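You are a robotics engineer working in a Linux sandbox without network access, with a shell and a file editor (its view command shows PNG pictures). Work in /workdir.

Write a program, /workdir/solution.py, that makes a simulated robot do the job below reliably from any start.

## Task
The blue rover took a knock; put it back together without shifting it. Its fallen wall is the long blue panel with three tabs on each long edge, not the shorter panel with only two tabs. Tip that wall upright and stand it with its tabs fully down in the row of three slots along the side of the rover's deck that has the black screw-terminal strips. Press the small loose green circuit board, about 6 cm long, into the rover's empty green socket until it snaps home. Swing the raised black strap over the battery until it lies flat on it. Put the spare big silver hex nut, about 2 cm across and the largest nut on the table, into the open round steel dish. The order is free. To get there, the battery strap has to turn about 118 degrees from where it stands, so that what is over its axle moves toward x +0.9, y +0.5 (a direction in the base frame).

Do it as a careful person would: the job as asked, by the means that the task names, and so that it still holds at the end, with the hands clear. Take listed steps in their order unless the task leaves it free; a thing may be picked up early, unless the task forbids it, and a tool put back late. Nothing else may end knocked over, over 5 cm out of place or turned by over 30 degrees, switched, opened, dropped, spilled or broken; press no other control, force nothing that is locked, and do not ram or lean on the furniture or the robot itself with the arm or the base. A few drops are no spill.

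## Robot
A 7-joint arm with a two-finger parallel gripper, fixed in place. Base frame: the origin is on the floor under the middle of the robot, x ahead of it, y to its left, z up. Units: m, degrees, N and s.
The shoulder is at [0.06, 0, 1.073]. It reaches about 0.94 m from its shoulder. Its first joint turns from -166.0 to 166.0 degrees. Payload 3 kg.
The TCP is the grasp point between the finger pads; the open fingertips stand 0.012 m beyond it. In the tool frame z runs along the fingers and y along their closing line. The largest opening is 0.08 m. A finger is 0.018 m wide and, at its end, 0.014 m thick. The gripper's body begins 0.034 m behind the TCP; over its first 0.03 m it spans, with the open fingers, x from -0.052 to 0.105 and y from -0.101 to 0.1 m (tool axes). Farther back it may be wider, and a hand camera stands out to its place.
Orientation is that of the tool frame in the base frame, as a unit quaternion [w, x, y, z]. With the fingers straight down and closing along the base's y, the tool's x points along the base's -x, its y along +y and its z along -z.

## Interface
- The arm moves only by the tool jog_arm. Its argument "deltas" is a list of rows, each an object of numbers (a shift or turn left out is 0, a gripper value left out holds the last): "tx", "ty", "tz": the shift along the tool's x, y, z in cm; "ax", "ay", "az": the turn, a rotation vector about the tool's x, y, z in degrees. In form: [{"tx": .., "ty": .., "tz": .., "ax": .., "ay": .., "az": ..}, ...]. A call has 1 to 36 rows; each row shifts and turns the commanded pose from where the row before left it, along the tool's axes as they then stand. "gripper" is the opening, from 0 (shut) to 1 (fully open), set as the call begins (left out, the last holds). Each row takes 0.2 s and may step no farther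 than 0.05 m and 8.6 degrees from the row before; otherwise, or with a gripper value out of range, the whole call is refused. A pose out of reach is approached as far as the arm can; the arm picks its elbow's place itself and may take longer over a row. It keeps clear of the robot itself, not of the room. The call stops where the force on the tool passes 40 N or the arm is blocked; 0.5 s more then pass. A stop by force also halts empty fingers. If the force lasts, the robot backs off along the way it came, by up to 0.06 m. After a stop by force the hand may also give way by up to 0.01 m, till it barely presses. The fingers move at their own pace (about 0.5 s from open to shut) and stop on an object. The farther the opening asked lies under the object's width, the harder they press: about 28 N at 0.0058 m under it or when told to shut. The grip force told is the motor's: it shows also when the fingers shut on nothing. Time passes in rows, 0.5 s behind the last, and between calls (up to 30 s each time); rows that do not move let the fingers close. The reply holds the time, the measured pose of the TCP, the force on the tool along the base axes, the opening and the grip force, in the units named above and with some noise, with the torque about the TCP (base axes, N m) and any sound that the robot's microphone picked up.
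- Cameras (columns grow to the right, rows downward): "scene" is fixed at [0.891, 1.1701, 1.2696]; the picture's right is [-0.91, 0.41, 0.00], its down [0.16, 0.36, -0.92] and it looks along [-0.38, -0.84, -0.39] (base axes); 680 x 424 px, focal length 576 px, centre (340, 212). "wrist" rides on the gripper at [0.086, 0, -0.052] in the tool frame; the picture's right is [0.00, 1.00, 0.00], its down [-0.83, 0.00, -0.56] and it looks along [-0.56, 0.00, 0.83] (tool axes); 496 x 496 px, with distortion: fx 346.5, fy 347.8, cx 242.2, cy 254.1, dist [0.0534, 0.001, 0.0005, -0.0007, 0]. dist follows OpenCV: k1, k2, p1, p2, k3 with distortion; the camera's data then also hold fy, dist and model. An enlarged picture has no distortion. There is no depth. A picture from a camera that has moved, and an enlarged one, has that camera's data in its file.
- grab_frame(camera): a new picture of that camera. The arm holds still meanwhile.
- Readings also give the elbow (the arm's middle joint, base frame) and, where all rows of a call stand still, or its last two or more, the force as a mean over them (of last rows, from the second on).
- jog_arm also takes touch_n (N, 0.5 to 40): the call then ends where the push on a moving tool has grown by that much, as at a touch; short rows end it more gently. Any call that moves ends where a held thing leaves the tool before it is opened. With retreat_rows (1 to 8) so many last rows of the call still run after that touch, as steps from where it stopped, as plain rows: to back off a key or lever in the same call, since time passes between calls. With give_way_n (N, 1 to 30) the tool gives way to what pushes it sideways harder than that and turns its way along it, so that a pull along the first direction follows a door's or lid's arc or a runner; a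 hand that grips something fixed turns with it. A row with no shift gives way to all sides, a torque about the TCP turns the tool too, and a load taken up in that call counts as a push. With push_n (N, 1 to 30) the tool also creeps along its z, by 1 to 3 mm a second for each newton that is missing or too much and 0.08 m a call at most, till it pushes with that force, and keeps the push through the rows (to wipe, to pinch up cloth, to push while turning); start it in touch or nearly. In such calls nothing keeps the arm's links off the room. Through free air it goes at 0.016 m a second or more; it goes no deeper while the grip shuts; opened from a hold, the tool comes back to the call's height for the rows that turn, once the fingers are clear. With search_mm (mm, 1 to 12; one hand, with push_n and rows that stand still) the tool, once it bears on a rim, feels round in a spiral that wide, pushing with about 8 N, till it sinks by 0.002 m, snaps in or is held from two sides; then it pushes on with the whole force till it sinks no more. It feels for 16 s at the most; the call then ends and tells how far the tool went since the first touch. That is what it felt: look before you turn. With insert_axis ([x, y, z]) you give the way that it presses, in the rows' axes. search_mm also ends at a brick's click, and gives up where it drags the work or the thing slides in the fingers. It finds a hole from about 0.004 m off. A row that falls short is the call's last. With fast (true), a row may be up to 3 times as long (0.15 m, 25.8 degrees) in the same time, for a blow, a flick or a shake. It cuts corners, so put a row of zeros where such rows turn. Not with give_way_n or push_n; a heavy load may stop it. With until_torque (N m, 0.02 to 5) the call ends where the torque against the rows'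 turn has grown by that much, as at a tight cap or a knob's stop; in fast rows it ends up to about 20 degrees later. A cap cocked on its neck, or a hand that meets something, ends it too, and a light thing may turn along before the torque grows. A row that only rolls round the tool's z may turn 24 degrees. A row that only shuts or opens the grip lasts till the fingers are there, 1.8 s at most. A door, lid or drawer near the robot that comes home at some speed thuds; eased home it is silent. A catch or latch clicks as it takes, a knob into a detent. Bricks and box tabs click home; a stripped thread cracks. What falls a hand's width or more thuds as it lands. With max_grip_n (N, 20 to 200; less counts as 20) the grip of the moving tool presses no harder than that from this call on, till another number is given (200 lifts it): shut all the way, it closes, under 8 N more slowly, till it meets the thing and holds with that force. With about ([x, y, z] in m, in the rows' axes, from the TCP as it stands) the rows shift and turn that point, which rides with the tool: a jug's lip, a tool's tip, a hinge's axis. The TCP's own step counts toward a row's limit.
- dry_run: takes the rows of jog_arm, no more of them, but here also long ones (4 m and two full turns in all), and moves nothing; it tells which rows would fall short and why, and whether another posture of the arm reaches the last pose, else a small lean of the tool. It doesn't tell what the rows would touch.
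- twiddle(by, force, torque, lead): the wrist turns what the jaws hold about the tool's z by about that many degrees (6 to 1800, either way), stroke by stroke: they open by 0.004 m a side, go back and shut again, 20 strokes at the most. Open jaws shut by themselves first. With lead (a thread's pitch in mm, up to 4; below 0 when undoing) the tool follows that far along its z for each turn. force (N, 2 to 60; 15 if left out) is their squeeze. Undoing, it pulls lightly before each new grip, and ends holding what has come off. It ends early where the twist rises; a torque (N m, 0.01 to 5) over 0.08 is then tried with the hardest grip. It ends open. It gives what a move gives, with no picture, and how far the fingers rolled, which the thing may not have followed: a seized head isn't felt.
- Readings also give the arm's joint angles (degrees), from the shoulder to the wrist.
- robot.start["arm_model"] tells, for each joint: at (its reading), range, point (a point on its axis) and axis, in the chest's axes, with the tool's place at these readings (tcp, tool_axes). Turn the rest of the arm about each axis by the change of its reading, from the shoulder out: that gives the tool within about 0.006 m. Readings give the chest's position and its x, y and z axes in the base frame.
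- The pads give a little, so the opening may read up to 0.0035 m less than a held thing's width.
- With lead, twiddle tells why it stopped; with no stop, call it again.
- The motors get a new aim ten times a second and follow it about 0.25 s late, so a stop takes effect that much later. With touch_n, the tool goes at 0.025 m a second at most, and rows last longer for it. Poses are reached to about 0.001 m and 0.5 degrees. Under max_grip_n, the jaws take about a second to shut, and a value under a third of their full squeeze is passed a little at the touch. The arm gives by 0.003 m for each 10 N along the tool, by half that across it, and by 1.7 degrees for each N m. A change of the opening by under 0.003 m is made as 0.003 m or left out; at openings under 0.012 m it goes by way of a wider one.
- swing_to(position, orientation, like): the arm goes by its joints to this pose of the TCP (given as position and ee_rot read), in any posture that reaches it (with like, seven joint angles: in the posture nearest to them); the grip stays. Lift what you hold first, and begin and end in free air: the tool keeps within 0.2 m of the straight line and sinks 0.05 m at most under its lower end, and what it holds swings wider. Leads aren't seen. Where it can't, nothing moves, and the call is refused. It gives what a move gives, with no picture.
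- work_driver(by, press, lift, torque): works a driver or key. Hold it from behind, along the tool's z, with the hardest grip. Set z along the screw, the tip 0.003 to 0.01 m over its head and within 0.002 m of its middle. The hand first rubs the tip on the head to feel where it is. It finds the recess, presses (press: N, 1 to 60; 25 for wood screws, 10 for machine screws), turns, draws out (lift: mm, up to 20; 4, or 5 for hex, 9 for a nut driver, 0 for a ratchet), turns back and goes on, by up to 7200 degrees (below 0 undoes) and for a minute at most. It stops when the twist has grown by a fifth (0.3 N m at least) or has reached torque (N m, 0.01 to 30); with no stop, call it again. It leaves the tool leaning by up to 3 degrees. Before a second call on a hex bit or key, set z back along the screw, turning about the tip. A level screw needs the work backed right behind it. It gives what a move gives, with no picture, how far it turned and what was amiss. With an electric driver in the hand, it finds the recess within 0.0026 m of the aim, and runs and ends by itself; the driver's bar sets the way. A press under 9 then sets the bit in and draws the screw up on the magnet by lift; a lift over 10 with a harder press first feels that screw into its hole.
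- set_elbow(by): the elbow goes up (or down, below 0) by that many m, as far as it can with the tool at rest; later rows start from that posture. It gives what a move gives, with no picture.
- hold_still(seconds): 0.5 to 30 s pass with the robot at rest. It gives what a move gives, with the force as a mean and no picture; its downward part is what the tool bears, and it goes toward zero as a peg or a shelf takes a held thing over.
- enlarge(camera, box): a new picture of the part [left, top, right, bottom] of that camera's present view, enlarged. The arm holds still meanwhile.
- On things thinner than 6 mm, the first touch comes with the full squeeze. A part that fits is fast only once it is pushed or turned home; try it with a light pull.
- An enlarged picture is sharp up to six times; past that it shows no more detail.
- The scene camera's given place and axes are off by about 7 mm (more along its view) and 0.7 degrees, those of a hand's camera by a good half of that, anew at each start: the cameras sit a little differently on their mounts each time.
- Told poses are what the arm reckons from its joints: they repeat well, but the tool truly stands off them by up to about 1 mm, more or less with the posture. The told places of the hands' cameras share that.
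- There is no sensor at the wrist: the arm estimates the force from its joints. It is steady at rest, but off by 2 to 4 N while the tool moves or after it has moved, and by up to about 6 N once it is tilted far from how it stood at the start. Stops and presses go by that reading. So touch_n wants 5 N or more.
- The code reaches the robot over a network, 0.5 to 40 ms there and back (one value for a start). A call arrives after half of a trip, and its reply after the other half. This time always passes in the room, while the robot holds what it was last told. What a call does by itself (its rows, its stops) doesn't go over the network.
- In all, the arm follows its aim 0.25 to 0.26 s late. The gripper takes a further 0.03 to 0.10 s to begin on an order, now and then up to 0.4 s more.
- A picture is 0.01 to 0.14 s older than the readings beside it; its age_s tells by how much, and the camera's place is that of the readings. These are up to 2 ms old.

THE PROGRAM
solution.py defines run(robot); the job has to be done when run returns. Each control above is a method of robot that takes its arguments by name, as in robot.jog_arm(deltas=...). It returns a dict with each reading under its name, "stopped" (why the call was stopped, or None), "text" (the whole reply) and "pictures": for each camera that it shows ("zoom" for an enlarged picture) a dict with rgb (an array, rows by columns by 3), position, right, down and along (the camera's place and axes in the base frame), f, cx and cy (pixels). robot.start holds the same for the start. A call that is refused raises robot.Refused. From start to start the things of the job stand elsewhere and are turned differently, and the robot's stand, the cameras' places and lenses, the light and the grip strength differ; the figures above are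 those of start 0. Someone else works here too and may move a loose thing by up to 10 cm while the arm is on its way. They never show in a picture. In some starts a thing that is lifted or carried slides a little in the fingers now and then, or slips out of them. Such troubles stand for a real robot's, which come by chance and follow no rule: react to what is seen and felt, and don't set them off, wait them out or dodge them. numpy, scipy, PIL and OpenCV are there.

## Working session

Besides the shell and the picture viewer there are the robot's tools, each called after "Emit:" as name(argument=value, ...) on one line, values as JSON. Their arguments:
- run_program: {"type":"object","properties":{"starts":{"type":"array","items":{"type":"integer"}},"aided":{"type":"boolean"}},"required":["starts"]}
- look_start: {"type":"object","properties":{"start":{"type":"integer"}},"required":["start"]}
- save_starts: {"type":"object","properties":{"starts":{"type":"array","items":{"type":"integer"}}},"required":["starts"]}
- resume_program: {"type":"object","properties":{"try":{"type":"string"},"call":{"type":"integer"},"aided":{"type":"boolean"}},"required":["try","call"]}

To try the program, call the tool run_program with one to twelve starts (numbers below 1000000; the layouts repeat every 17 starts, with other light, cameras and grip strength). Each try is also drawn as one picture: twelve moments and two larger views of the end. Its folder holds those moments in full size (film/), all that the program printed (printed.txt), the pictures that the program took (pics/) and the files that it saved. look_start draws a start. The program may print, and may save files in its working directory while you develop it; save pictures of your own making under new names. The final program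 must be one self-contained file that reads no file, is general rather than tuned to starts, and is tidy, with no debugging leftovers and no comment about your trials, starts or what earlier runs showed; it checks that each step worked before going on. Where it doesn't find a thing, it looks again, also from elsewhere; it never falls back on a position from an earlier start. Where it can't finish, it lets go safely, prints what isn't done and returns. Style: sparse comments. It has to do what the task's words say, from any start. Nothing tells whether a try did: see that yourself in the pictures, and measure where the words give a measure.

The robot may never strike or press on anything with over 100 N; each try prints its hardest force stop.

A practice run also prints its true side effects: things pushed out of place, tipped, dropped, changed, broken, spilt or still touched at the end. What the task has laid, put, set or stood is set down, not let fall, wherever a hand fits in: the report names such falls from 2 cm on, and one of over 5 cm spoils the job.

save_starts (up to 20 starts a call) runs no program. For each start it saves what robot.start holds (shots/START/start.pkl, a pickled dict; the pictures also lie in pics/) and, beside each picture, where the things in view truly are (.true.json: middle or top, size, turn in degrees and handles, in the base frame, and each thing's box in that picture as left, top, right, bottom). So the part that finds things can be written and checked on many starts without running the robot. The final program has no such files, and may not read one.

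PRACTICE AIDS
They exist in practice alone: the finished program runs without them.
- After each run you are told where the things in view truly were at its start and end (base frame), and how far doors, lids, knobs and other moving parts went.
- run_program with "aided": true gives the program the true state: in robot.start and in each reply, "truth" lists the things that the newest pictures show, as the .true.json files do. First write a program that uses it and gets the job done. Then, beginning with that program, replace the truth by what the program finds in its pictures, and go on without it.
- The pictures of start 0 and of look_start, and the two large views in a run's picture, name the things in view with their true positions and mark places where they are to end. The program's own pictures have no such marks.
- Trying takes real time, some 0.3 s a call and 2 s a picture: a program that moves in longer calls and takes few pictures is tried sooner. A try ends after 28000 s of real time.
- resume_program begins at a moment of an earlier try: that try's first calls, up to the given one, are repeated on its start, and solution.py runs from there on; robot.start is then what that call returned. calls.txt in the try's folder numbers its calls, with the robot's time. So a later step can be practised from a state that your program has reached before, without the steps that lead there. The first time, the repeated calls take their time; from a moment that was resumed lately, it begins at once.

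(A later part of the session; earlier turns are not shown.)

```bash
cd /workdir && cat src/c_vision.py
```

```text
# ---------------------------------------------------------------- pictures

EDGE_CONTRAST = np.array([0.12, 0.1, 0.12, 0.05, 0.12, 0.05])


def told_place(picture):
    axes = np.array([picture['right'], picture['down'], picture['along']]).T
    return Pose(1000 * np.array(picture['position']), Rotation.from_matrix(axes).as_matrix())


class View:
    def __init__(self, picture, camera, gap=None):
        self.camera, self.gap = camera, gap
        self.focal = np.array([picture['f'], picture.get('fy', picture['f'])])
        self.centre = np.array([picture['cx'], picture['cy']]) - 0.5
        self.dist = picture.get('dist', [0] * 5)
        self.size = np.array(picture['rgb'].shape[1::-1])
        self.rgb = np.float32(picture['rgb'])

    def project(self, points, camera=None):
        q = (camera or self.camera).inverse()(points)
        x, y = (q[:, :2] / q[:, 2:].clip(1)).T
        k1, k2, p1, p2, k3 = self.dist
        rr = x * x + y * y
        gain = 1 + rr * (k1 + rr * (k2 + rr * k3))
        bent = np.c_[x * gain + 2 * p1 * x * y + p2 * (rr + 2 * x * x),
                     y * gain + 2 * p2 * x * y + p1 * (rr + 2 * y * y)]
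        return bent * self.focal + self.centre

    def shows(self, points):
        """Which points lie in the picture and clear of the fingers."""
        pixels, (x, y, z) = self.project(points), self.camera.inverse()(points).T
        inside = (z > 10) & (pixels > 3).all(1) & (pixels < self.size - 4).all(1)
        if self.gap is not None:
            inside &= (y < 0.265 * z) | (abs(x) < z * (self.gap - 4) / 210)
        return inside

    def sample(self, pixels, blur=0):
        rgb = cv2.GaussianBlur(self.rgb, (0, 0), blur) if blur > 0.5 else self.rgb
        return cv2.remap(rgb, np.float32(pixels), None, cv2.INTER_LINEAR, borderMode=cv2.BORDER_REPLICATE)

    def pixels_per_mm(self, points):
        return self.focal[0] / self.camera.inverse()(points)[..., 2].clip(10)

    def cast(self, pixels, plane):
        """Where the pixels of an enlarged picture meet the plane, in its axes."""
        eye = plane.inverse() @ self.camera
        rays = np.c_[(pixels - self.centre) / self.focal, np.ones(len(pixels))] @ eye.R.T
        return eye.p - rays * eye.p[2] / rays[:, 2:]

    def plan(self, middle, half, cell):
        """The picture laid onto the level plane through middle: (points, colours, what is in view)."""
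        ticks = np.arange(-half, half + cell / 2, cell)
        points, shape = lattice(ticks, ticks, [0]) + middle, (len(ticks), len(ticks))
        blur = 0.4 * cell * self.pixels_per_mm(middle)
        rgb = self.sample(self.project(points).reshape(*shape, 2), blur)
        return points.reshape(*shape, 3), rgb, self.shows(points).reshape(shape)

    def match(self, shape, pose, reach):
        """Seeks each edge of the shape in the picture, up to reach to either side of where it should be."""
        edges = shape(pose.inverse()(self.camera.p))
        edges = edges[self.shows(pose(edges[:, :3]))]
        if not len(edges):
            return np.zeros((0, 9))
        points, kind, rows = edges[:, :3], edges[:, 6].astype(int), np.arange(len(edges))
        pixels, scale = self.project(pose(points)), self.pixels_per_mm(pose(points))
        tangent = self.project(pose(points + 0.1 * edges[:, 3:6])) - pixels
        tangent /= np.linalg.norm(tangent, axis=1, keepdims=True) + 1e-9
        left = tangent[:, ::-1] * [1, -1]
        span = int(np.clip(reach * np.median(scale), 3, 70))
        steps = np.arange(-span - 8, span + 9)
        across = pixels[:, None] + steps[:, None] * left[:, None]
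        profile = np.mean([self.sample(across + k * tangent[:, None]) for k in range(-2, 3)], 0)
        r, g, b = np.moveaxis(profile + [0, 10, 10], 2, 0)
        slope = 3.5 * gaussian_filter1d(np.dstack([-r / b, -r / g, np.log(g + 10)]), 1.2, axis=1, order=1)
        stroke = np.clip(0.7 * np.median(scale), 1, 4)
        ridge = -3 * stroke ** 2 * gaussian_filter1d(r, stroke, order=2) / b.mean(1, keepdims=True)
        answer = np.dstack([slope, -slope[..., 2], ridge, abs(slope[..., 2])])[rows, :, kind] / EDGE_CONTRAST[kind, None]
        best = (answer * np.exp(-(steps / span) ** 2) * (abs(steps) <= span)).argmax(1)
        found = answer[rows, best] > 1
        # Colour ratios tell which edge it is; the plain gradient tells where it lies without bias.
        sharp = np.linalg.norm(gaussian_filter1d(profile, 1, axis=1, order=1), axis=2)
        sharp = np.where(kind[:, None] == LINE, ridge, sharp)
        for _ in range(3):
            best += np.argmax([sharp[rows, best + k] for k in (-1, 0, 1)], 0) - 1
        before, at, after = (sharp[rows, best + k] for k in (-1, 0, 1))
        offset = steps[best] + (0.5 * (before - after) / np.minimum(before - 2 * at + after, -1e-6)).clip(-1, 1)
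        return np.c_[points, pixels + offset[:, None] * left, left, scale, found]


def misses(view, marks, pose, camera=None):
    return ((view.project(pose(marks[:, :3]), camera) - marks[:, 3:5]) * marks[:, 5:7]).sum(1)


def fit(views, shape, pose, slack, reaches, mount_slack=(0,) * 6):
    """Moves the shape onto its edges in the views, each way by about its slack.

    Returns its pose and the correction to the camera's mount, which is also applied to the views."""
    slack, mount = np.r_[slack, mount_slack], Pose()
    basis = np.eye(12)[slack > 0]
    for reach in reaches:
        marks = [view.match(shape, pose, reach) for view in views]
        found, scale = np.vstack(marks)[:, 8], np.vstack(marks)[:, 7]

        def errors(x):
            return np.concatenate([misses(v, m, pose.nudged(*x[:6]), v.camera.nudged(*x[6:]))
                                   for v, m in zip(views, marks)])

        start, noise = errors(np.zeros(12)), np.maximum(0.8, 0.3 * reach * scale)
        jacobian = np.stack([(errors(0.01 * b) - start) / 0.01 for b in basis], 1)
        step = np.zeros(len(basis))
        for spread in (4, 2, 1.5, 1, 1, 1):
            weight = found / noise ** 2 / (1 + ((start + jacobian @ step) / (spread * noise)) ** 2) ** 2
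            step = -np.linalg.solve(jacobian.T * weight @ jacobian + np.diag((basis @ slack) ** -2.0),
                                    jacobian.T * weight @ start)
        step = step @ basis
        pose, mount = pose.nudged(*step[:6]), mount.nudged(*step[6:])
        for view in views:
            view.camera = view.camera.nudged(*step[6:])
    return pose, mount


def agreement(views, shape, pose, within=0.6):
    """The share of the shape's edges in view that the pictures bear out."""
    hits = []
    for view in views:
        marks = view.match(shape, pose, 2 * within)
        hits += list((abs(misses(view, marks, pose)) < np.maximum(1, within * marks[:, 7])) * marks[:, 8])
    return np.mean(hits) if len(hits) > 25 else 0.0


def sliding(pose, shift, turn):
    """The slack of a thing that rests on a level top."""
    upright = abs(pose.R[2]).round()
    return np.r_[shift * (1 - upright), turn * upright]


def best_fit(views, shape, guesses, reaches, within, slack=None):
    poses = [fit(views, shape, guess, slack or sliding(guess, reaches[0], 5), reaches)[0] for guess in guesses]
    return max(((agreement(views, shape, pose, within), pose) for pose in poses),
               key=lambda pair: pair[0], default=(0.0, None))


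def hull_in(view, points):
    pixels = view.project(points).clip(-5000, 5000)
    return pixels[cv2.convexHull(np.float32(pixels), returnPoints=False)[:, 0]]


def fit_to_colour(views, points, kind, guesses, floor, other):
    """Poses over the floor, the best first, in which the points span all of the colour and no more.

    What shows of that colour within the other points belongs to another thing."""
    gaps, rims = [], []
    for view in views:
        mask = np.uint8(tint(view.rgb, kind) > 0.5)
        gaps.append((cv2.distanceTransform(1 - mask, cv2.DIST_L2, 5) - 1.5).clip(0))
        cv2.fillConvexPoly(mask, np.int32(hull_in(view, other)), 0)
        mask = cv2.morphologyEx(mask, cv2.MORPH_OPEN, np.ones((5, 5)))
        rim = np.argwhere(cv2.morphologyEx(mask, cv2.MORPH_GRADIENT, np.ones((2, 2))))[:, ::-1]
        rim = rim[apart(rim, view.centre) < 210]
        rims.append(rim[::len(rim) // 60 + 1])

    def errors(step, guess):
        placed = guess.nudged(*step)(points)
        parts = [3 * (floor - placed[:, 2]).clip(0)]
        for view, gap, rim in zip(views, gaps, rims):
            hull = hull_in(view, placed)
            sides = np.roll(hull, -1, 0) - hull
            parts.append((cross2(rim[:, None] - hull, sides) / (apart(sides, 0) + 1e-9)).max(1).clip(0))
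            parts.append(np.where(view.shows(placed), map_coordinates(gap, view.project(placed).T[::-1], order=1), 4))
        return np.concatenate(parts)

    def refined(pose):
        for tolerance in (20, 2):
            result = least_squares(errors, np.zeros(6), loss='cauchy', f_scale=tolerance, max_nfev=20, args=(pose,))
            pose = pose.nudged(*result.x)
        return result.cost, pose

    for _ in range(3):
        poses = [pose for _, pose in sorted(map(refined, guesses), key=lambda pair: pair[0])]
        guesses = flips(poses[0]) + flips(poses[1])
    return poses


def peaks(score, count, radius, least):
    score = score.copy()
    for _ in range(count):
        row, column = np.unravel_index(score.argmax(), score.shape)
        if score[row, column] < least:
            return
        yield row, column
        cv2.circle(score, (int(column), int(row)), int(radius), -1, -1)


def tint(rgb, kind):
    r, g, b = np.moveaxis(np.log(rgb + 20), -1, 0)
    return ((b - r - 0.15) / 0.4 if kind == BLUE else (g - np.maximum(r, b) - 0.05) / 0.12).clip(0, 1)


def find_patches(view, middle, half, kind, size, least, count=3):
    """Level poses of oblong patches of a colour, the likeliest first."""
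    cell, border = max(size) / 40, max(6, min(size) / 6)
    points, rgb, shown = view.plan(middle, half, cell)
    colour = tint(rgb, kind) * shown
    ticks = np.arange(-34, 35) * cell
    yaws, scores = np.arange(0, 180, 4), []
    for yaw in yaws:
        local = level((0, 0, 0), -yaw)(lattice(ticks, ticks, [0]))[:, :2]
        outside = (abs(local) - np.divide(size, 2)).max(1).reshape(len(ticks), -1)
        inner, rim = (0.5 - outside / cell).clip(0, 1), (outside > cell) & (outside < cell + border)
        scores.append(cv2.filter2D(colour, -1, inner / inner.sum() - rim / rim.sum(), borderType=cv2.BORDER_CONSTANT))
    scores = np.array(scores)
    return [level(points[at], yaws[scores[:, at[0], at[1]].argmax()])
            for at in peaks(scores.max(0), count, 28, least)]


def find_rings(view, middle, half, radii, least, count):
    """Middles of round things with edges at these radii, the likeliest first."""
    cell = max(radii) / 12 if max(radii) < 20 else max(radii) / 30
    points, rgb, shown = view.plan(middle, half, cell)
    dx, dy = (cv2.Sobel(np.log(rgb[..., 1] + 20), cv2.CV_32F, *order, scale=0.25) for order in ((1, 0), (0, 1)))
    power = (dx * dx + dy * dy + 0.06 ** 2) / (shown + 1e-9)
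    ticks = np.arange(-int(max(radii) / cell) - 3, int(max(radii) / cell) + 4)
    x, y = np.meshgrid(ticks, ticks)
    ring = sum(np.exp(-(np.hypot(x, y) - radius / cell) ** 2) for radius in radii)
    angle = 2 * np.arctan2(y, x)
    score = (cv2.filter2D(np.float32((dx * dx - dy * dy) / power), -1, ring * np.cos(angle) / ring.sum())
             + cv2.filter2D(np.float32(2 * dx * dy / power), -1, ring * np.sin(angle) / ring.sum()))
    return [points[at] for at in peaks(score, count, max(radii) / cell, least)]


def features(view):
    grey = cv2.cvtColor(np.uint8(255 * (view.rgb / 255) ** 0.6), cv2.COLOR_RGB2GRAY)
    spots, keys = cv2.SIFT_create(contrastThreshold=0.02).detectAndCompute(grey, None)
    if len(spots) < 2:
        return np.zeros((0, 2)), np.zeros((0, 128), np.float32)
    return cv2.KeyPoint_convert(spots) - 0.25, keys


class Print:
    """The markings of a flat face, learnt from one picture so that it can be found among clutter."""

    def __init__(self, view, pose, height, half_size):
        pixels, keys = features(view)
        points = view.cast(pixels, pose.nudged(z=height)) + height * UP
        inside = (abs(points[:, :2]) < half_size).all(1)
        self.points, self.keys = points[inside], keys[inside]

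    def pairs(self, view):
        pixels, keys = features(view)
        matches = [pair[0] for pair in cv2.BFMatcher().knnMatch(self.keys, keys, k=2)
                   if pair and pair[0].distance < 0.8 * pair[1].distance]
        points, pixels = self.points[[m.queryIdx for m in matches]], pixels[[m.trainIdx for m in matches]]
        if len(matches) >= 10:
            mapping, good = cv2.estimateAffine2D(np.float32(points[:, :2]), pixels, ransacReprojThreshold=7)
            if good.sum() >= 10 and np.linalg.det(mapping[:, :2]) < -3:
                return view, points[good[:, 0] > 0], pixels[good[:, 0] > 0]
        return None

    def find(self, views, height):
        """The face's pose, if it shows in the views; it lies roughly level at about that height."""
        found = list(islice(filter(None, map(self.pairs, views)), 3))
        if not found:
            return None
        view, points, pixels = found[0]
        seen = view.cast(pixels, Pose(height * UP))
        turn = ((seen - seen.mean(0))[:, :2] @ [1, 1j] * ((points - points.mean(0))[:, :2] @ [1, -1j])).sum()
        start = level(seen.mean(0) + height * UP, np.angle(turn, deg=True)).nudged(*-points.mean(0))

        def errors(x):
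            return np.concatenate([(view.project(start.nudged(*x)(points)) - pixels).ravel()
                                   for view, points, pixels in found] + [x[3:5] / 10])

        return start.nudged(*least_squares(errors, np.zeros(6), loss='soft_l1').x)


class Part:
    """A loose thing: its shape, and how to guess at its poses in a picture of a level top."""

    def __init__(self, name, shape, guess, radius, reaches, within, least):
        self.name, self.shape, self.guess, self.radius = name, shape, guess, radius
        self.reaches, self.within, self.least = reaches, within, least
        self.pose = self.view = self.width = self.yard = None
        self.misses = 0

    def confirm(self, views, guesses, slack=None):
        """Takes on the pose that fits best, if it fits well."""
        score, pose = best_fit(views, self.shape, guesses, self.reaches, self.within, slack)
        if score >= self.least:
            self.pose, self.view = pose, views[0]
        return score >= self.least


def flips(pose):
    return [pose.nudged(rz=yaw).nudged(rx=roll) for yaw in (0, 180) for roll in (0, 180)]


def guess_wall(view, middle, half):
    return [flips(patch.nudged(z=SHEET / 2 - 8)) for patch in find_patches(view, middle + UP * 8, half, BLUE, (255, 62), 0.4, 2)]


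def guess_board(view, middle, half):
    return [[patch.nudged(rz=yaw) for yaw in (0, 180)]
            for patch in find_patches(view, middle + UP * BOARD.half, half, GREEN, (52, 21), 0.25, 3)]


def guess_nut(view, middle, half):
    return [[level(point - 2 * UP, yaw) for yaw in range(0, 60, 10)]
            for point in find_rings(view, middle + 6 * UP, half, (9, NUT_BORE), 0.12, 4)]


def guess_dish(view, middle, half):
    return [[Pose(point - DISH_HEIGHT * UP)]
            for point in find_rings(view, middle + DISH_HEIGHT * UP, half, (DISH_RADIUS,), 0.15, 3)]
```

```bash
cd /workdir && cat src/d_arm.py
```

```text
# ---------------------------------------------------------------- the arm

SHOULDER = np.array([60.0, 0.0, 1073.0])
FINGERTIP, WRIST, FULL_GAP, CAMERA_LEAN = 12.4, -210.0, 80.0, 34.2
CRUISE = BENCH_HEIGHT + DECK_HEIGHT + 150
HAND_POINTS = np.vstack([lattice((-34, 0, 34), np.linspace(-101, 101, 9), (-34, -65, -100)),
                         lattice((-52, 52, 80, 105), (-22, 22), (-34, -70))])


def hand(position, yaw, lean=0.0):
    """Fingers down and the camera looking toward yaw; lean tips the camera toward straight down."""
    return level(position, yaw).nudged(ry=180 + lean)


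def azimuth(position):
    return bearing(position - SHOULDER)


def hand_angles(pose):
    """Yaw and lean, the yaw counted within the range of the last joint."""
    middle = azimuth(pose.p) + 46
    return np.array([middle + wrap(bearing(pose.R[:, 1]) - 90 - middle),
                     np.degrees(np.arctan2(pose.R[2, 0], -pose.R[2, 2]))])


def rows_through(start, way, step, turn):
    rows = []
    for goal in way:
        change = start.inverse() @ goal
        count = int(max(np.linalg.norm(change.p) / step, np.linalg.norm(change.twist) / turn)) + 1
        spin = change.twist / count
        for i in range(count):
            shift = change.p @ Pose().nudged(0, 0, 0, *spin * i).R / count / 10
            rows.append(dict(zip(('tx', 'ty', 'tz', 'ax', 'ay', 'az'), map(float, (*shift, *spin)))))
        start = goal
    return rows


def route(start, goal, height, laden=True):
    """Up to that height, across, and down to the goal; an empty hand makes wide turns upright."""
    first, last = (pose + UP * max(0, height - pose.p[2]) for pose in (start, goal))
    angles, change = hand_angles(first), hand_angles(last) - hand_angles(first)
    if apart(first.p, last.p) < 3 and abs(change).max() < 8:
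        return [goal]
    stops = np.linspace(0, 1, 3 + int(abs(change[0]) // 45))[1:-1]
    keep = (1, laden or abs(change[0]) < 60)
    return [first, *(hand(first.p + t * (last.p - first.p), *(angles + t * change) * keep) for t in stops), last, goal]


class Arm:
    def __init__(self, robot):
        self.robot, self.lens, self.sounds = robot, robot.start['pictures']['wrist'], ''
        self.read(robot.start)
        self.aim, self.hub = self.pose, None
        self.mount = self.pose.inverse() @ told_place(self.lens)

    def read(self, reply):
        w, x, y, z = reply['ee_rot']
        self.pose = Pose(1000 * np.array(reply['position']), Rotation.from_quat([x, y, z, w]).as_matrix())
        self.gap, self.stopped, self.rested = 1000 * reply['width'], reply['stopped'], False
        self.joints = reply['joint angles']
        self.sounds += str(reply.get('heard') or '')

    def rest(self):
        if not self.rested:
            self.read(self.robot.hold_still(seconds=0.5))
            self.rested = True

    def jog(self, way, step, turn=7, **options):
        rows = rows_through(self.aim, way, step, turn)
        for i in range(0, len(rows), 36):
            self.read(self.robot.jog_arm(deltas=rows[i:i + 36], **options))
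            if self.stopped:
                break
        astray = self.stopped or np.linalg.norm(self.pose.p - way[-1].p) > 1.2
        self.aim = self.pose if astray else way[-1]

    def move(self, *way, step=40, **options):
        self.jog(way, step, **options)
        if self.stopped or np.linalg.norm(self.pose.p - way[-1].p) > 20:
            raise Trouble(f'a move ended early ({self.stopped})')

    def travel(self, goal, **options):
        self.move(*route(self.aim, goal, CRUISE, laden=False), **options)
        if goal.p[2] > CRUISE and abs(self.joints[2]) > 35:
            self.unwind()

    def unwind(self):
        """The elbow drifts sideways as the hand turns to and fro; this brings it back over the arm."""
        aim, heading = self.aim, azimuth(self.aim.p)
        like = [heading, 10, 0, self.joints[3], 0, self.joints[5], heading - hand_angles(aim)[0]]
        orientation = np.roll(Rotation.from_matrix(aim.R).as_quat(), 1)
        with suppress(self.robot.Refused):
            self.read(self.robot.swing_to(position=(aim.p / 1000).tolist(), orientation=orientation.tolist(),
                                          like=[float(angle) for angle in like]))
        if self.stopped:
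            self.aim = self.pose
            raise Trouble(f'a swing ended early ({self.stopped})')

    def reaches(self, goal, *onward):
        # A lamp hangs over the side of the bench, so the wrist rises high only near the hub of the work.
        wrist = goal((0, 0, WRIST))
        if self.hub is not None and wrist[2] + WRIST > CRUISE + 15 and apart(wrist, self.hub) > 420:
            return False
        rows = rows_through(self.aim, route(self.aim, goal, CRUISE, laden=False) + list(onward), 2000, 90)
        return 'would fall short: row' not in self.robot.dry_run(deltas=rows)['text']

    def settle(self, goal, within=0.3, lever=40):
        """Closes in on the goal till points up to lever along the tool's x are within that of their places."""
        probes = np.array([(lever, 0, lever / 2), (-lever, 0, lever / 2)])
        self.move(goal, step=10)
        for _ in range(6):
            self.rest()
            if apart(self.pose(probes), goal(probes)).max() < within and abs(self.pose.p - goal.p)[2] < 0.7:
                break
            self.aim = self.pose
            self.move(goal.nudged(rz=1) + 2 * UP, goal)

    def feel_to(self, goal, beyond=0, short=3, down=-UP):
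        """Creeps to the goal, or that far beyond it, till it touches; false if it is stopped too far short."""
        for force in (5, 7, 9):
            self.jog([goal + beyond * down], 1.4, touch_n=force)
            if 'left the tool' in str(self.stopped):
                raise Trouble('the load slipped out of the fingers')
            if (goal.p - self.pose.p) @ down < short:
                return True
        return False

    def press(self, force):
        self.read(self.robot.jog_arm(deltas=[{}] * 5, push_n=force))
        # The command stays sunk by as much as the arm gives.
        self.aim = self.pose + UP * -0.3 * force

    def rub(self, x, y, force):
        """Slides by that much along the tool's x and y while it pushes along its z."""
        self.read(self.robot.jog_arm(deltas=[{'tx': x / 20, 'ty': y / 20}] * 2, push_n=force))
        self.aim = self.pose + UP * -0.3 * force

    def grip(self, gap, **options):
        self.read(self.robot.jog_arm(deltas=[{}], gripper=gap / FULL_GAP, **options))
        if options or self.stopped:
            self.aim = self.pose

    def looking_at(self, target, distance, yaw, lean=CAMERA_LEAN):
        tool = hand((0, 0, 0), yaw, lean)
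        return tool + (target - (tool @ self.mount)([0, 0, distance]))

    def look_around(self, target, ways, radius=np.inf):
        """Yields pictures of the target from those of the (yaw, lean, distance) that the arm reaches."""
        for yaw, lean, distance in ways:
            pose = self.looking_at(target, distance, yaw, lean)
            if self.reaches(pose):
                self.travel(pose, gripper=1.0)
                yield self.look(target, radius)

    def load_pattern(self):
        """The fine markings on the strip that runs from between the fingers toward the camera."""
        view = self.look()
        xs, ys = np.arange(0, 80, 0.25), np.arange(-4.5, 4.6, 0.25)
        red = view.sample(view.project(self.pose(lattice(xs, ys, [0]))).reshape(len(ys), len(xs), 2))[..., 0]
        fine, coarse = (cv2.GaussianBlur(np.log(red + 10), (0, 0), blur) for blur in (1, 4))
        return np.tanh(10 * (fine - coarse))

    def look(self, target=None, radius=0):
        """A picture from the wrist, enlarged to that radius about the target if one is given."""
        self.rest()
        camera = self.pose @ self.mount
        whole = View(self.lens, camera)
        half = np.inf if target is None else max(42, radius * whole.pixels_per_mm(target))
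        if half > 220:
            return View(self.robot.grab_frame(camera='wrist')['pictures']['wrist'], camera, self.gap)
        middle = whole.project([target])[0].clip(half, whole.size - half)
        corners = [int(c) for c in (*middle - half, *middle + half)]
        return View(self.robot.enlarge(camera='wrist', box=corners)['pictures']['zoom'], camera, self.gap)
```

```bash
cd /workdir && sed -n 1,300p src/e_job.py
```

```text
# ---------------------------------------------------------------- the job

TRIES, HAND_ROOM = 8, 147
SPIRAL = np.array([(0.14 * angle * np.cos(angle), 0.14 * angle * np.sin(angle)) for angle in 3.5 * np.arange(40) ** 0.5])

Grasp = namedtuple('Grasp', 'tool width gap onward', defaults=[()])


class Job:
    def __init__(self, robot):
        self.arm, self.rover, self.bench = Arm(robot), None, BENCH_HEIGHT
        self.wall = Part('wall', WALL, guess_wall, 150, (12, 8, 4, 2, 1), 0.8, 0.7)
        self.board = Part('board', BOARD, guess_board, 38, (4, 2.5, 1.5, 0.7), 0.35, 0.6)
        self.nut = Part('nut', NUT, guess_nut, 20, (2.5, 1.5, 1, 0.6), 0.4, 0.75)
        self.dish = Part('dish', dish_edges, guess_dish, 60, (4, 3, 2, 1), 1.2, 0.5)
        self.load = self.held = self.put_down = None
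        self.board_print = self.wall_home = None
        self.strap_pressed = self.board_snapped = self.board_pressed = False

    def see_to(self, is_done, step):
        """Repeats the step till it is seen to be done; returns what is amiss if it never is."""
        amiss = 'it did not hold'
        for attempt in range(TRIES + 1):
            try:
                if is_done():
                    return None
                if attempt < TRIES:
                    step()
            except (Trouble, self.arm.robot.Refused) as trouble:
                amiss = str(trouble)
                self.recover()
        return amiss

    def recover(self):
        """Sets down what is still in the fingers and lifts the hand clear."""
        arm = self.arm
        with suppress(Trouble, arm.robot.Refused):
            if self.put_down:
                arm.grip(0)
            if self.put_down and arm.gap > 1:
                far = apart(arm.aim.p, self.put_down.p) > 20
                arm.move(*route(arm.aim, self.put_down + 25 * UP, self.rover.p[2] + 90 if far else 0), step=15)
                arm.feel_to(self.put_down, 6, 20)
        with suppress(Trouble, arm.robot.Refused):
            self.let_go()

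    # ---- finding things

    def look_down(self, spot, height):
        """Puts the camera straight over the spot, or as near to that as the arm reaches."""
        now = hand_angles(self.arm.aim)[0]
        for lean in (CAMERA_LEAN, 50):
            for yaw in sorted(azimuth(spot) + np.array([-90, 90, 135, 170]), key=lambda y: abs(y - now)):
                pose = self.arm.looking_at(spot, height, yaw, lean)
                if self.arm.reaches(pose):
                    self.arm.travel(pose, gripper=1.0)
                    return True
        return False

    def spots_about(self, middle, spacing, height):
        """Places ahead of the robot and in its reach, to the left of middle first."""
        around = [level((*middle[:2], height), azimuth(middle) + angle)((spacing, 0, 0)) for angle in (110, 70, -110, -70, 0)]
        return [spot for spot in around if 380 < apart(spot, SHOULDER) < 850]

    def find_rover(self):
        arm, height = self.arm, BENCH_HEIGHT + DECK_HEIGHT
        picture = arm.robot.grab_frame(camera='scene')['pictures']['scene']
        ahead = np.array([600, 0, height])
        patches = find_patches(View(picture, told_place(picture)), ahead, 700, BLUE, DECK_SIZE, 0.1)
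        spots = [patch.p for patch in patches if 300 < apart(patch.p, SHOULDER) < 850]
        spots += [ahead] + self.spots_about(ahead, 330, height)
        arm.move(arm.aim + 0.4 * (spots[0] - arm.aim.p) * [1, 1, 0])
        for spot in spots:
            for _ in range(2):
                if not self.look_down(spot, 380):
                    break
                view = arm.look()
                patches = find_patches(view, spot, 280, BLUE, DECK_SIZE, 0.15, 1)
                if not patches:
                    break
                guesses = [patches[0].nudged(rz=yaw).nudged(*-DECK_MIDDLE) for yaw in range(0, 360, 90)]
                score, rover = best_fit([view], rover_edges, guesses, (14, 10, 6, 4, 2, 1), 1, (20, 20, 8, 0, 0, 5))
                if score > 0.7 and apart(rover(DECK_MIDDLE), spot) < 100:
                    return self.calibrate(rover, view)
                spot = patches[0].p
        raise Trouble('the rover was not found')

    def calibrate(self, rover, view):
        """Views of the deck from all sides give both the rover's pose and the camera's true mount."""
        arm, middle = self.arm, rover(DECK_MIDDLE)
        ways = np.array([(-80, 0, 270), (0, 0, 270), (90, 34, 260), (120, 0, 270), (170, 34, 340)])
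        views = [view, *arm.look_around(middle, ways + (azimuth(middle), 0, 0))]
        rover, correction = fit(views, rover_edges, rover, (20, 20, 8, 0, 0, 5),
                                (24, 18, 14, 11, 8, 6, 4, 3, 2, 1.5, 1), (4, 4, 8, 0.6, 0.6, 0.6))
        if agreement(views, rover_edges, rover, 1) < 0.7:
            raise Trouble('the views of the rover disagree')
        arm.mount, arm.hub = arm.mount @ correction, middle
        self.rover, self.bench = rover, rover.p[2] - DECK_HEIGHT

    def measure_rover(self, over, *targets):
        """The rover as it shows from the posture of work, in which the arm's own errors cancel."""
        arm = self.arm
        poses = (hand(self.rover(over), self.rover.yaw + yaw) for yaw in (-90, 90))
        pose = next(filter(arm.reaches, poses), None)
        if pose is None:
            raise Trouble('the rover is out of reach')
        arm.travel(pose, gripper=1.0)
        views = [arm.look()] + [arm.look(self.rover(target), 50) for target in targets]
        score, rover = best_fit(views, rover_edges, [self.rover], (5, 3, 2, 1, 0.7), 0.6, (3, 3, 1, 0, 0, 0.5))
        if score < 0.6:
            self.find_rover()
            raise Trouble('the rover was not where it had been')
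        return rover

    def seek(self, part, spot, half):
        """Looks for the part on the bench about the spot, from where the camera is."""
        for guesses in part.guess(self.arm.look(), np.array([*spot[:2], self.bench]), half):
            if self.off_deck(guesses[0].p) > 0 and part.confirm([self.arm.look(guesses[0].p, part.radius)], guesses):
                return True
        return False

    def locate(self, part):
        known = [other.pose.p for other in (part, self.dish, self.nut) if other.pose]
        for spot in known[:2] + self.spots_about(self.rover(DECK_MIDDLE), 350, self.bench):
            spot = np.array([*spot[:2], self.bench])
            if self.look_down(spot, 390) and self.seek(part, spot, 280):
                return
        raise Trouble(f'the {part.name} was not found')

    def check_place(self, part):
        if not part.confirm([self.arm.look(part.pose.p, part.radius)], [part.pose]):
            raise Trouble(f'the {part.name} has left its place')

    def off_deck(self, points):
        return (abs(self.rover.inverse()(points) - DECK_MIDDLE)[..., :2] - np.divide(DECK_SIZE, 2)).max(-1)

    def way_out(self, points, distance):
        """The shortest shift that brings the points that far off the deck."""
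        shifts = (length * sign * axis for length in range(0, 700, 5) for sign in (1, -1) for axis in self.rover.R.T[:2])
        return next(shift for shift in shifts if (self.off_deck(points + shift) > distance).all())

    # ---- handling things

    def floor(self, points):
        """How high the bench, the rover or the dish may reach under each point."""
        fittings = np.where(self.rover.inverse()(points)[:, 0] > 12, 32, 8)
        heights = np.where(self.off_deck(points) < 28, DECK_HEIGHT + fittings, 3)
        if self.dish.pose:
            heights = np.maximum(heights, (apart(points, self.dish.pose.p) < DISH_RADIUS + 20) * (DISH_HEIGHT + 5))
        return self.bench + heights

    def clear(self, tool):
        body = tool(HAND_POINTS)
        return (body[:, 2] > self.floor(body)).all()

    def approach(self, part, grasps, distance):
        """Stops that far short of a workable grasp, another one after each miss; returns it in the part's axes."""
        arm = self.arm
        workable = (g for g in grasps if all(map(self.clear, [g.tool, *g.onward[-1:]]))
                    and arm.reaches(g.tool.nudged(z=-distance), g.tool, *g.onward))
        workable = list(islice(workable, part.misses + 1))
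        if not workable:
            raise Trouble(f'there is no way to the {part.name}')
        tool, part.width, gap, _ = workable[part.misses % len(workable)]
        arm.travel(tool.nudged(z=-distance), gripper=gap / FULL_GAP)
        return part.pose.inverse() @ tool

    def take(self, part, grasp, beyond=0, **options):
        """Shuts the fingers on the part, the grasp given in its axes."""
        arm, tool = self.arm, part.pose @ grasp
        part.misses += 1
        if not arm.feel_to(tool, beyond, down=tool.R[:, 2]):
            raise Trouble(f'something is in the way at the {part.name}')
        arm.grip(0, **options)
        held = arm.pose.inverse() @ part.pose
        self.load, self.held, self.put_down = part, held + (0, grasp.inverse().p[1] - held.p[1], 0), arm.pose
        part.pose = arm.pose @ self.held
        self.check_hold()
        part.misses = 0

    def check_hold(self):
        if not np.min(self.load.width) - 3.5 < self.arm.gap < np.max(self.load.width) + 2.5:
            raise Trouble(f'the {self.load.name} is not in the fingers')

    def carry(self, *way):
        self.arm.move(*way, step=14)
        self.load.pose = self.arm.pose @ self.held
        self.check_hold()

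    def lift_gently(self, put_down):
        """A load that is caught on the rover is left there; a free one has that place to be put down."""
        self.put_down = None
        self.arm.move(self.arm.aim + 8 * UP, step=2, touch_n=8)
        self.put_down = put_down

    def let_go(self, rise=40):
        if self.load:
            self.load.pose = self.arm.pose @ self.held
        self.load = self.put_down = None
        self.arm.grip(min(self.arm.gap + 7, FULL_GAP))
        self.arm.move(self.arm.aim + UP * np.clip(CRUISE - self.arm.aim.p[2], 0, rise), step=10)

    # ---- the strap

    def strap_is_flat(self):
        if not (self.strap_pressed and self.look_down(self.rover(STRAP_AXLE + (25, 0, 0)), 230)):
            return False
        view = self.arm.look()
        green = [tint(view.sample(view.project(self.rover(STRAP_AXLE + lattice(range(12, 44, 3), ys, [3])))[None]),
                      GREEN).mean() for ys in (range(-6, 7, 3), range(-45, -25, 3))]
        return green[0] < 0.3 * green[1]

    def shut_strap(self):
        arm = self.arm
        for yaw in (0, 180):
            way = [hand(self.rover(STRAP_AXLE + (x, 0, z + FINGERTIP)), self.rover.yaw + yaw)
                   for x, z in ((-50, 90), (-48, 34), (5, 34), (25, 28), (30, 12), (30, 3))]
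            if arm.reaches(*way):
                break
        arm.travel(way[0], gripper=0.0)
        arm.move(way[1], step=10, touch_n=12)
        arm.move(*way[2:5], step=5, touch_n=12)
        if not arm.feel_to(way[5], 5):
            raise Trouble('the strap does not go down')
        arm.press(8)
        self.strap_pressed = True
        arm.move(way[5] + 70 * UP, step=15)

    # ---- the nut

    def nut_is_in_dish(self):
        self.locate(self.dish)
        floor = self.dish.pose.p + DISH_FLOOR * UP
        view = self.arm.look(floor, 40)
        return any(apart(guesses[0].p, floor) < 32 and self.nut.confirm([view], guesses)
                   for guesses in guess_nut(view, floor, 35))

    def stow_nut(self):
        arm, nut, dish = self.arm, self.nut, self.dish
        self.locate(nut)
        spot = np.array([*nut.pose.p[:2], self.bench + 1.7])
        tools = [hand(spot, nut.pose.yaw + turn, lean).nudged(z=-FINGERTIP - 0.15 * abs(lean))
                 for lean in (0, -15) for turn in range(30, 360, 60)]

        def awkwardness(tool):
            crowding = max(0, DISH_RADIUS + 12 - apart(tool([(0, 24, 0), (0, -24, 0)]), dish.pose.p).min())
            return 20 * crowding + abs(hand_angles(tool) - (azimuth(spot) + 20, 0)) @ (1, 20)

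        grasp = self.approach(nut, [Grasp(tool, NUT_FLATS, 28) for tool in sorted(tools, key=awkwardness)], 45)
        self.check_place(nut)
        self.take(nut, grasp)
        spot = dish.pose.p + UP * (DISH_FLOOR + 1)
        yaws = hand_angles(arm.aim)[0], azimuth(spot)
        drops = (hand(spot, yaw, lean).nudged(z=-FINGERTIP) for yaw, lean in zip(yaws, (0, -15)))
        drop = next((drop for drop in drops if arm.reaches(drop + 12 * (drop.p - SHOULDER) / 800)), None)
        if drop is None:
            raise Trouble('the dish is out of reach')
        self.carry(*route(arm.aim, drop + 30 * UP, drop.p[2] + 30))
        drop = dish.pose.inverse() @ drop
        self.check_place(dish)
        if not arm.feel_to(dish.pose @ drop, 5, 4):
            raise Trouble('something is in the way in the dish')
        self.let_go()

    # ---- the board

    def trace_board(self):
        """Finds the board by its print near where it was last; false if it does not show there."""
        arm, board = self.arm, self.board
        height = self.rover(SEAT.p)[2] if self.off_deck(board.pose.p) < 20 else self.bench
        spot = np.array([*board.pose.p[:2], height])
        # Glare or a steep tilt may hide the print from some sides.
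        ways = [(azimuth(spot) + yaw, lean, self.rover.p[2] + 265 - height)
                for yaw, lean in ((-90, 34), (-90, 8), (-90, 52), (0, 0), (90, 34), (90, 0), (150, 10))]
        for _ in arm.look_around(spot, ways):
            for shift in sorted(lattice((-60, 0, 60), (-60, 0, 60), [0]), key=np.linalg.norm):
                pose = self.board_print.find([arm.look(spot + shift, 50)], height)
                if pose and self.bench - 15 < pose.p[2] < self.rover.p[2] + 55:
                    board.pose = self.board_print.find(arm.look_around(pose.p, ways, 40), pose.p[2]) or pose
                    return True
        return False

    def find_board(self):
        """Its print tells which face is up; on the bench its outline tells its place more closely."""
        board = self.board
        if self.board_print and self.trace_board():
            if board.pose.p[2] < self.bench + 4:
                spot = np.array([*board.pose.p[:2], self.bench + BOARD.half])
                board.confirm([self.arm.look(spot, board.radius)], [level(spot, board.pose.yaw)])
            return
        self.locate(board)
        if not self.board_print:
            self.board_print = Print(board.view, board.pose, 1.2, (25, 9.5))
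            board.yard = level(board.pose.p + self.way_out([board.pose.p], HAND_ROOM), self.rover.yaw)
        elif not self.board_print.find([board.view], self.bench):
            board.pose = board.pose.nudged(rx=180)

    def board_is_on(self, seat):
        off = seat.inverse() @ self.board.pose
        return np.linalg.norm(off.p[:2]) < 2.3 and off.tilt < 8 and abs(off.R[0, 1]) < 0.1
```

```bash
cd /workdir && sed -n 300,600p src/e_job.py
```

```text
        return np.linalg.norm(off.p[:2]) < 2.3 and off.tilt < 8 and abs(off.R[0, 1]) < 0.1

    def grasps_across_board(self, width, xs=(0,)):
        pose = self.board.pose
        return [Grasp(hand(pose((x, 0, 0)) + UP * (FINGERTIP - BOARD.half), pose.yaw + turn), width, 31)
                for turn in (0, 180) for x in xs]

    def fetch_board(self):
        """Takes it wherever the fingers fit beside it, however it leans, and lays it in its yard."""
        arm, board = self.arm, self.board
        xs = np.array([0, 12, 21, -12]) * np.copysign(1, board.pose.R[2, 0])
        grasp = self.approach(board, self.grasps_across_board((4, BOARD_WIDTH), xs), 45)
        self.take(board, grasp, 3 + abs(board.pose.R[2, 1]) * BOARD_WIDTH / 2, give_way_n=5)
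        hang = max(FINGERTIP, arm.pose.p[2] - board.pose(BOARD.points)[:, 2].min())
        place = hand(board.yard.p + hang * UP, board.yard.yaw)
        self.lift_gently(place)
        self.carry(*route(arm.aim, place + 15 * UP, self.floor(board.pose(BOARD.points)).max() + hang + 18))
        arm.feel_to(place, 8, 15)
        self.let_go()

    def drag_board(self):
        """Slides it out from beside the deck under the shut fingertips."""
        arm, board = self.arm, self.board
        yaw = bearing(-self.way_out([board.pose.p], HAND_ROOM))
        tools = [hand(board.pose((x, 0, 0)) + 3 * UP, yaw, lean).nudged(x=0.3 * lean, z=0.15 * lean - FINGERTIP)
                 for x in (0, 20, -20) for lean in (0, -20)]
        tool = board.pose @ self.approach(board, [Grasp(tool, 0, 0) for tool in tools], 40)
        if not arm.feel_to(tool, 6, 6):
            board.misses += 1
            raise Trouble('something is in the way at the board')
        shift = (board.yard.p - board.pose.p) * [1, 1, 0]
        arm.press(8)
        arm.move(hand(arm.pose.p + shift, yaw) + (arm.aim.p - arm.pose.p), step=4, push_n=8)
        board.pose += shift
        arm.move(arm.aim + 40 * UP, step=10)

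    def flip_board(self):
        """Takes it by one end, swings the other through under the fingers and lays it over on that."""
        arm, board = self.arm, self.board
        spot = level((*board.pose.p[:2], self.bench), board.yard.yaw)
        tool, foot = spot @ hand((-19, 0, 0), 0, -16).nudged(z=-FINGERTIP - 2.4), board.yard.nudged(rz=180)
        arc = [foot.nudged(ry=angle) @ hand((0, 0, 43), 0, 82 - 1.7 * angle).nudged(z=-FINGERTIP)
               for angle in range(6, 80, 8)]
        way = [*route(tool, foot @ hand((0, 0, 70), 0), foot.p[2] + 70), arc[0] + 20 * UP]
        self.take(board, self.approach(board, [Grasp(tool, BOARD_WIDTH, 31, way + arc)], 45))
        self.put_down = None
        self.carry(*way)
        arm.move(*arc, step=4)
        self.let_go()

    def lay_board(self, seat):
        """On the socket it is taken by its shield, which needs no room beside it."""
        arm, board = self.arm, self.board
        if board.pose.p[2] < self.bench + 4:
            grasp = self.approach(board, self.grasps_across_board(BOARD_WIDTH), 55)
            self.check_place(board)
        else:
            tools = [board.pose @ hand(SHIELD + FINGERTIP * UP, turn) for turn in (0, 180)]
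            grasp = self.approach(board, [Grasp(tool, SHIELD_WIDTH, 16) for tool in tools], 55)
            if arm.feel_to(board.pose @ grasp.nudged(z=-8), down=-board.pose.R[:, 2]):
                arm.settle(board.pose @ grasp.nudged(z=-8), 0.5, 0)
        self.take(board, grasp, 3.5)
        place = seat @ self.held.inverse()
        place = hand(place.p, hand_angles(place)[0])
        # Wires arch over one end of the socket.
        height = place.p[2] + (30 if apart(arm.pose.p, place.p) > 12 else 4)
        self.carry(*route(arm.aim + 4 * UP, place + 6 * UP + 3 * seat.R[:, 0], height))
        arm.settle(place + 6 * UP, 0.35, 25)
        self.check_hold()
        arm.feel_to(place, 3)
        self.let_go(25)
        if not (self.trace_board() and self.board_is_on(seat)):
            raise Trouble('the board lies beside its seat')

    def seat_board(self):
        arm, board = self.arm, self.board
        arm.sounds = ''
        seat = self.measure_rover(SEAT.p + 65 * UP, SEAT.p) @ SEAT
        thumb = hand(seat.p + UP * (FINGERTIP + 2.5), hand_angles(arm.aim)[0])
        self.find_board()
        pose, tools = board.pose, [grasp.tool for grasp in self.grasps_across_board(BOARD_WIDTH)]
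        if pose.p[2] < self.bench + 30 and not any(self.clear(tool) and arm.reaches(tool) for tool in tools):
            return self.drag_board()
        if pose.R[2, 2] < 0:
            off = board.yard.inverse() @ pose
            in_yard = abs(off.p[0]) < 25 and abs(off.p[1]) < 5 and abs(off.R[1, 0]) < 0.07
            return self.flip_board() if in_yard else self.fetch_board()
        if pose.p[2] > self.bench + 4 and (apart(pose.p, seat.p) > 20 or pose.tilt > 20 or board.misses > 1):
            return self.fetch_board()
        if self.board_pressed or not self.board_is_on(seat):
            self.board_pressed = False
            self.lay_board(seat)
        arm.travel(thumb + 20 * UP, gripper=0.0)
        arm.settle(thumb + 6 * UP, 0.5, 0)
        self.board_pressed = arm.feel_to(thumb, 4)
        for force in (10, 14, 18, 22, 26, 30):
            if self.board_pressed and 'snap' not in arm.sounds:
                arm.press(force)
        self.board_snapped = 'snap' in arm.sounds
        arm.move(thumb + 50 * UP, step=10)

    # ---- the wall

    def wall_laid(self, pose):
        """The wall let down onto the bench from this pose: on its tabs if they point downward, else flat."""
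        spot = level((*pose.p[:2], self.bench), pose.yaw)
        if pose.R[2, 1] > 0.6:
            return spot.nudged(z=WALL_FOOT, rx=90)
        return spot.nudged(z=SHEET / 2, rx=0 if pose.R[2, 2] > 0 else 180)

    def wall_is_at(self, pose, within):
        return abs(self.wall.pose(WALL.points) - pose(WALL.points)).max() < within

    def trace_wall(self):
        """Finds the wall near where it was last, however it stands or leans; false if it does not show there."""
        pose, ways = self.wall.pose, np.array([(-60, 34, 360), (0, 0, 340), (70, 0, 340), (150, 0, 340)])
        for _ in range(2):
            spot = np.array([*pose.p[:2], self.bench + 60])
            views = list(self.arm.look_around(spot, ways + (azimuth(spot), 0, 0)))
            if len(views) < 2:
                break
            guesses = [level(spot, pose.yaw).nudged(*shift, rz=turn).nudged(rx=roll)
                       for shift in lattice((-50, 50), (-50, 50), [0]) for turn in (0, 60, -60) for roll in (0, 90)]
            guesses = fit_to_colour(views, WALL.points, BLUE, guesses, self.bench, self.rover(DECK_CORNERS))
            score, pose = best_fit(views, WALL, guesses[:6], (10, 7, 4, 2, 1), 0.8, (8, 8, 8, 3, 3, 3))
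            # Edges that lie against the deck's own blue do not show.
            if score > (0.42 if self.off_deck(pose.p) < 20 else 0.6):
                self.wall.pose = pose
                if self.wall_is_at(self.wall_laid(pose), 3):
                    self.wall.pose = self.wall_laid(pose)
                return True
        return False

    def find_wall(self):
        wall = self.wall
        if wall.pose:
            spot = np.array([*wall.pose.p[:2], self.bench])
            if self.look_down(spot, 390) and self.seek(wall, spot, 280) or self.trace_wall():
                return
        self.locate(wall)
        if not wall.yard:
            # The wall is tipped and turned where it was found lying, though well off the rover.
            wall.yard = level(wall.pose.p, bearing(wall.pose.R[:, 1]) - 90)
            wall.yard += self.way_out([wall.pose.p], 180)

    def wall_in_yard(self):
        pose, yard = self.wall.pose, self.wall.yard
        if self.wall_laid(pose).tilt < 45:
            return yard.nudged(ry=0 if pose.R[2, 2] > 0 else 180)
        turn = 0 if abs(wrap(pose.yaw - yard.yaw)) < 90 else 180
        return self.wall_laid(yard.nudged(y=-WALL_FOOT - SHEET / 2, rz=turn).nudged(rx=90))

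    def wall_grasps(self):
        """By its faces if it stands, across it if it lies, else by a middle tab."""
        pose, grasps = self.wall.pose, []
        along, across, normal = pose.R.T
        depth = -4 * normal[2]
        for side in (1, -1):
            if across[2] > 0.8:
                grasps.append(Grasp(pointing(pose((0, 19, 0)), -across, side * normal), SHEET, 36))
            if abs(normal[2]) > 0.8:
                grasps.append(Grasp(pointing(pose((0, 0, depth)), depth * normal, side * across), 72.7, FULL_GAP))
        for lean in (0, 30, -30, -55):
            for x, y, width in MIDDLE_TABS:
                for side in (1, -1):
                    tool = pointing((0, 0, 0), -UP, side * along).nudged(ry=lean)
                    tip = pose((x, y + np.sign(y) * 9 * abs(tool.R[:, 0] @ across), depth)) + UP * abs(lean * normal[2]) / 7
                    if np.sign(y) * across @ tool.R[:, 2] < 0.15:
                        grasps.append(Grasp(tool + tip, width, 56))
        return [grasp._replace(tool=grasp.tool.nudged(z=-FINGERTIP)) for grasp in grasps]

    def way_to_yard(self, tool):
        """The tool's poses as it draws the wall from under the deck, lifts it over, levels it and turns it."""
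        wall, goal, row = self.wall.pose, self.wall_in_yard(), self.rover.R[:, 1]
        grasp, points = wall.inverse() @ tool, wall(WALL.points)
        out = self.way_out(points[points[:, 2] < self.rover.p[2] - 25], 30)
        across = (goal.p - wall.p - out) * [1, 1, 0]
        along = row * (across @ row)
        shifts = [*np.linspace(0, along, 15), *np.linspace(along, across, 15)]
        swept = np.vstack([points + out + shift for shift in shifts])
        lifted = tool + out + UP * max(12, (self.floor(swept) - swept[:, 2]).max() + 18)
        levelled, place = self.wall_laid(wall + out + across) @ grasp + 35 * UP, goal @ grasp
        return [tool + 3 * UP, tool + 3 * UP + out, lifted, lifted + along, lifted + across, levelled,
                *route(levelled, place + 25 * UP, levelled.p[2]), place]

    def shift_wall(self):
        """Brings the wall back to the yard from where it was put or where it fell."""
        arm, wall = self.arm, self.wall
        grasp = self.approach(wall, (g._replace(onward=self.way_to_yard(g.tool)) for g in self.wall_grasps()), 40)
        if self.wall_is_at(self.wall_laid(wall.pose), 1):
            self.check_place(wall)
        self.take(wall, grasp)
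        way, self.put_down = self.way_to_yard(arm.pose), None
        self.carry(*way[:2])
        self.lift_gently(way[-1])
        self.carry(*way[2:-1])
        arm.feel_to(way[-1], 6, 20)
        self.let_go(60)

    def tip_wall(self):
        arm, wall = self.arm, self.wall
        x, _, width = MIDDLE_TABS[0]
        tool = hand(wall.pose((x, 33.4, 0)), bearing(wall.pose.R[:, 1]), 35).nudged(z=-FINGERTIP)
        grasp = self.approach(wall, [Grasp(tool, width, 56)], 50)
        self.check_place(wall)
        self.take(wall, grasp)
        self.put_down, tool = None, wall.pose @ grasp
        hinge = level(wall.pose((0, -WALL_FOOT, 0)) - UP * SHEET / 2, bearing(wall.pose.R[:, 1]) - 90)
        swings = [hinge.nudged(rx=angle) @ hinge.inverse() for angle in range(0, 91, 6)]
        upright = swings[-1] @ wall.pose
        self.carry(*[swing @ tool + 3 * UP for swing in swings])
        arm.feel_to(swings[-1] @ tool, 5)
        self.load, wall.pose = None, upright
        arm.grip(58)
        arm.move(arm.aim.nudged(z=-20) + 30 * UP, arm.aim.nudged(z=-20) + 80 * UP, step=15)

    def check_seat_in_hand(self, pattern):
        match = cv2.matchTemplate(self.arm.load_pattern(), pattern[4:-4, 40:-40], cv2.TM_CCOEFF_NORMED)
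        if abs(match.max(0).argmax() - 40) > 5:
            raise Trouble('the wall has slid in the fingers')

    def slot_wall(self):
        arm, wall = self.arm, self.wall
        rover = self.measure_rover((0, 15, 75), (0, 55, 0), (0, -25, 0))
        home = rover @ WALL_HOME
        tools = [hand(wall.pose((0, 31.5, 0)), wall.pose.yaw + turn) for turn in (0, 180)]
        change = home @ wall.pose.inverse()
        grasp = self.approach(wall, (Grasp(tool, SHEET, 40) for tool in tools if arm.reaches(change @ tool)), 40)
        self.check_place(wall)
        self.take(wall, grasp)
        pattern = arm.load_pattern()
        seen, _ = fit([arm.look()], WALL, arm.pose @ self.held, (0, 0, 1, 0, 0.3, 0), (1.5, 1, 0.6, 0.4))
        self.held = arm.pose.inverse() @ seen
        place = home @ self.held.inverse()
        place, over = hand(place.p, hand_angles(place)[0]), (SHEET + 15) * UP
        turned = Pose(arm.aim.p, place.R)
        self.carry(*route(arm.aim, turned + 30 * UP, turned.p[2] + 30))
        self.put_down = turned
        self.check_seat_in_hand(pattern)
        lead = rover.R[:, 1] * ((turned.p - place.p) @ rover.R[:, 1])
        for share in (1, 0.5, 0):
            self.carry(place + over + share * lead)
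            self.check_seat_in_hand(pattern)
        arm.settle(place + (SHEET + 3) * UP, 0.3, 85)
        self.check_hold()
        if not arm.feel_to(place + SHEET * UP, 4):
            raise Trouble('something is in the way over the slots')
        for step in np.diff(SPIRAL, axis=0):
            if arm.pose.p[2] < place.p[2] + SHEET - 2.5:
                break
            arm.rub(*step, 5)
        arm.aim = arm.pose
        if not arm.feel_to(place + (arm.pose.p - place.p) * [1, 1, 0], 3, 2):
            raise Trouble('the tabs do not go into the slots')
        arm.press(8)
        self.wall_home = home
        self.let_go(50)

    def stand_wall(self):
        self.wall_home = None
        self.find_wall()
        if not self.wall_is_at(self.wall_in_yard(), 20) or not self.wall_is_at(self.wall_laid(self.wall.pose), 1):
            self.shift_wall()
            self.find_wall()
            if not self.wall_is_at(self.wall_in_yard(), 20):
                raise Trouble('the wall did not stay where it was put')
        if self.wall.pose.tilt < 45:
            self.tip_wall()
        self.slot_wall()

    def wall_is_home(self):
        if not self.wall_home:
            return False
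        home, yaw = self.wall_home, self.rover.yaw + 180
        views = list(self.arm.look_around(home.p, ((yaw, 10, 270), (yaw, -10, 270))))
        score, pose = best_fit(views, wall_top_edges, [home], (6, 4, 2, 1), 0.8, (2, 4, 1, 0.5, 0.5, 2))
        return score > 0.6 and abs((home.inverse() @ pose)(WALL.points) - WALL.points).max() < 4


def run(robot):
    job = Job(robot)
    amiss = job.see_to(lambda: job.rover, job.find_rover)
    if amiss:
        print('Nothing is done:', amiss)
        return
    steps = {'the strap is not shut': (job.strap_is_flat, job.shut_strap),
             'the nut is not in the dish': (job.nut_is_in_dish, job.stow_nut),
             'the board is not in its socket': (lambda: job.board_snapped, job.seat_board),
             'the wall is not in its slots': (job.wall_is_home, job.stand_wall)}
    # The second round checks that all still holds.
    for _ in range(2):
        faults = {name: job.see_to(*step) for name, step in steps.items()}
    for name, amiss in faults.items():
        if amiss:
            print(f'Not done, {name}: {amiss}')
```

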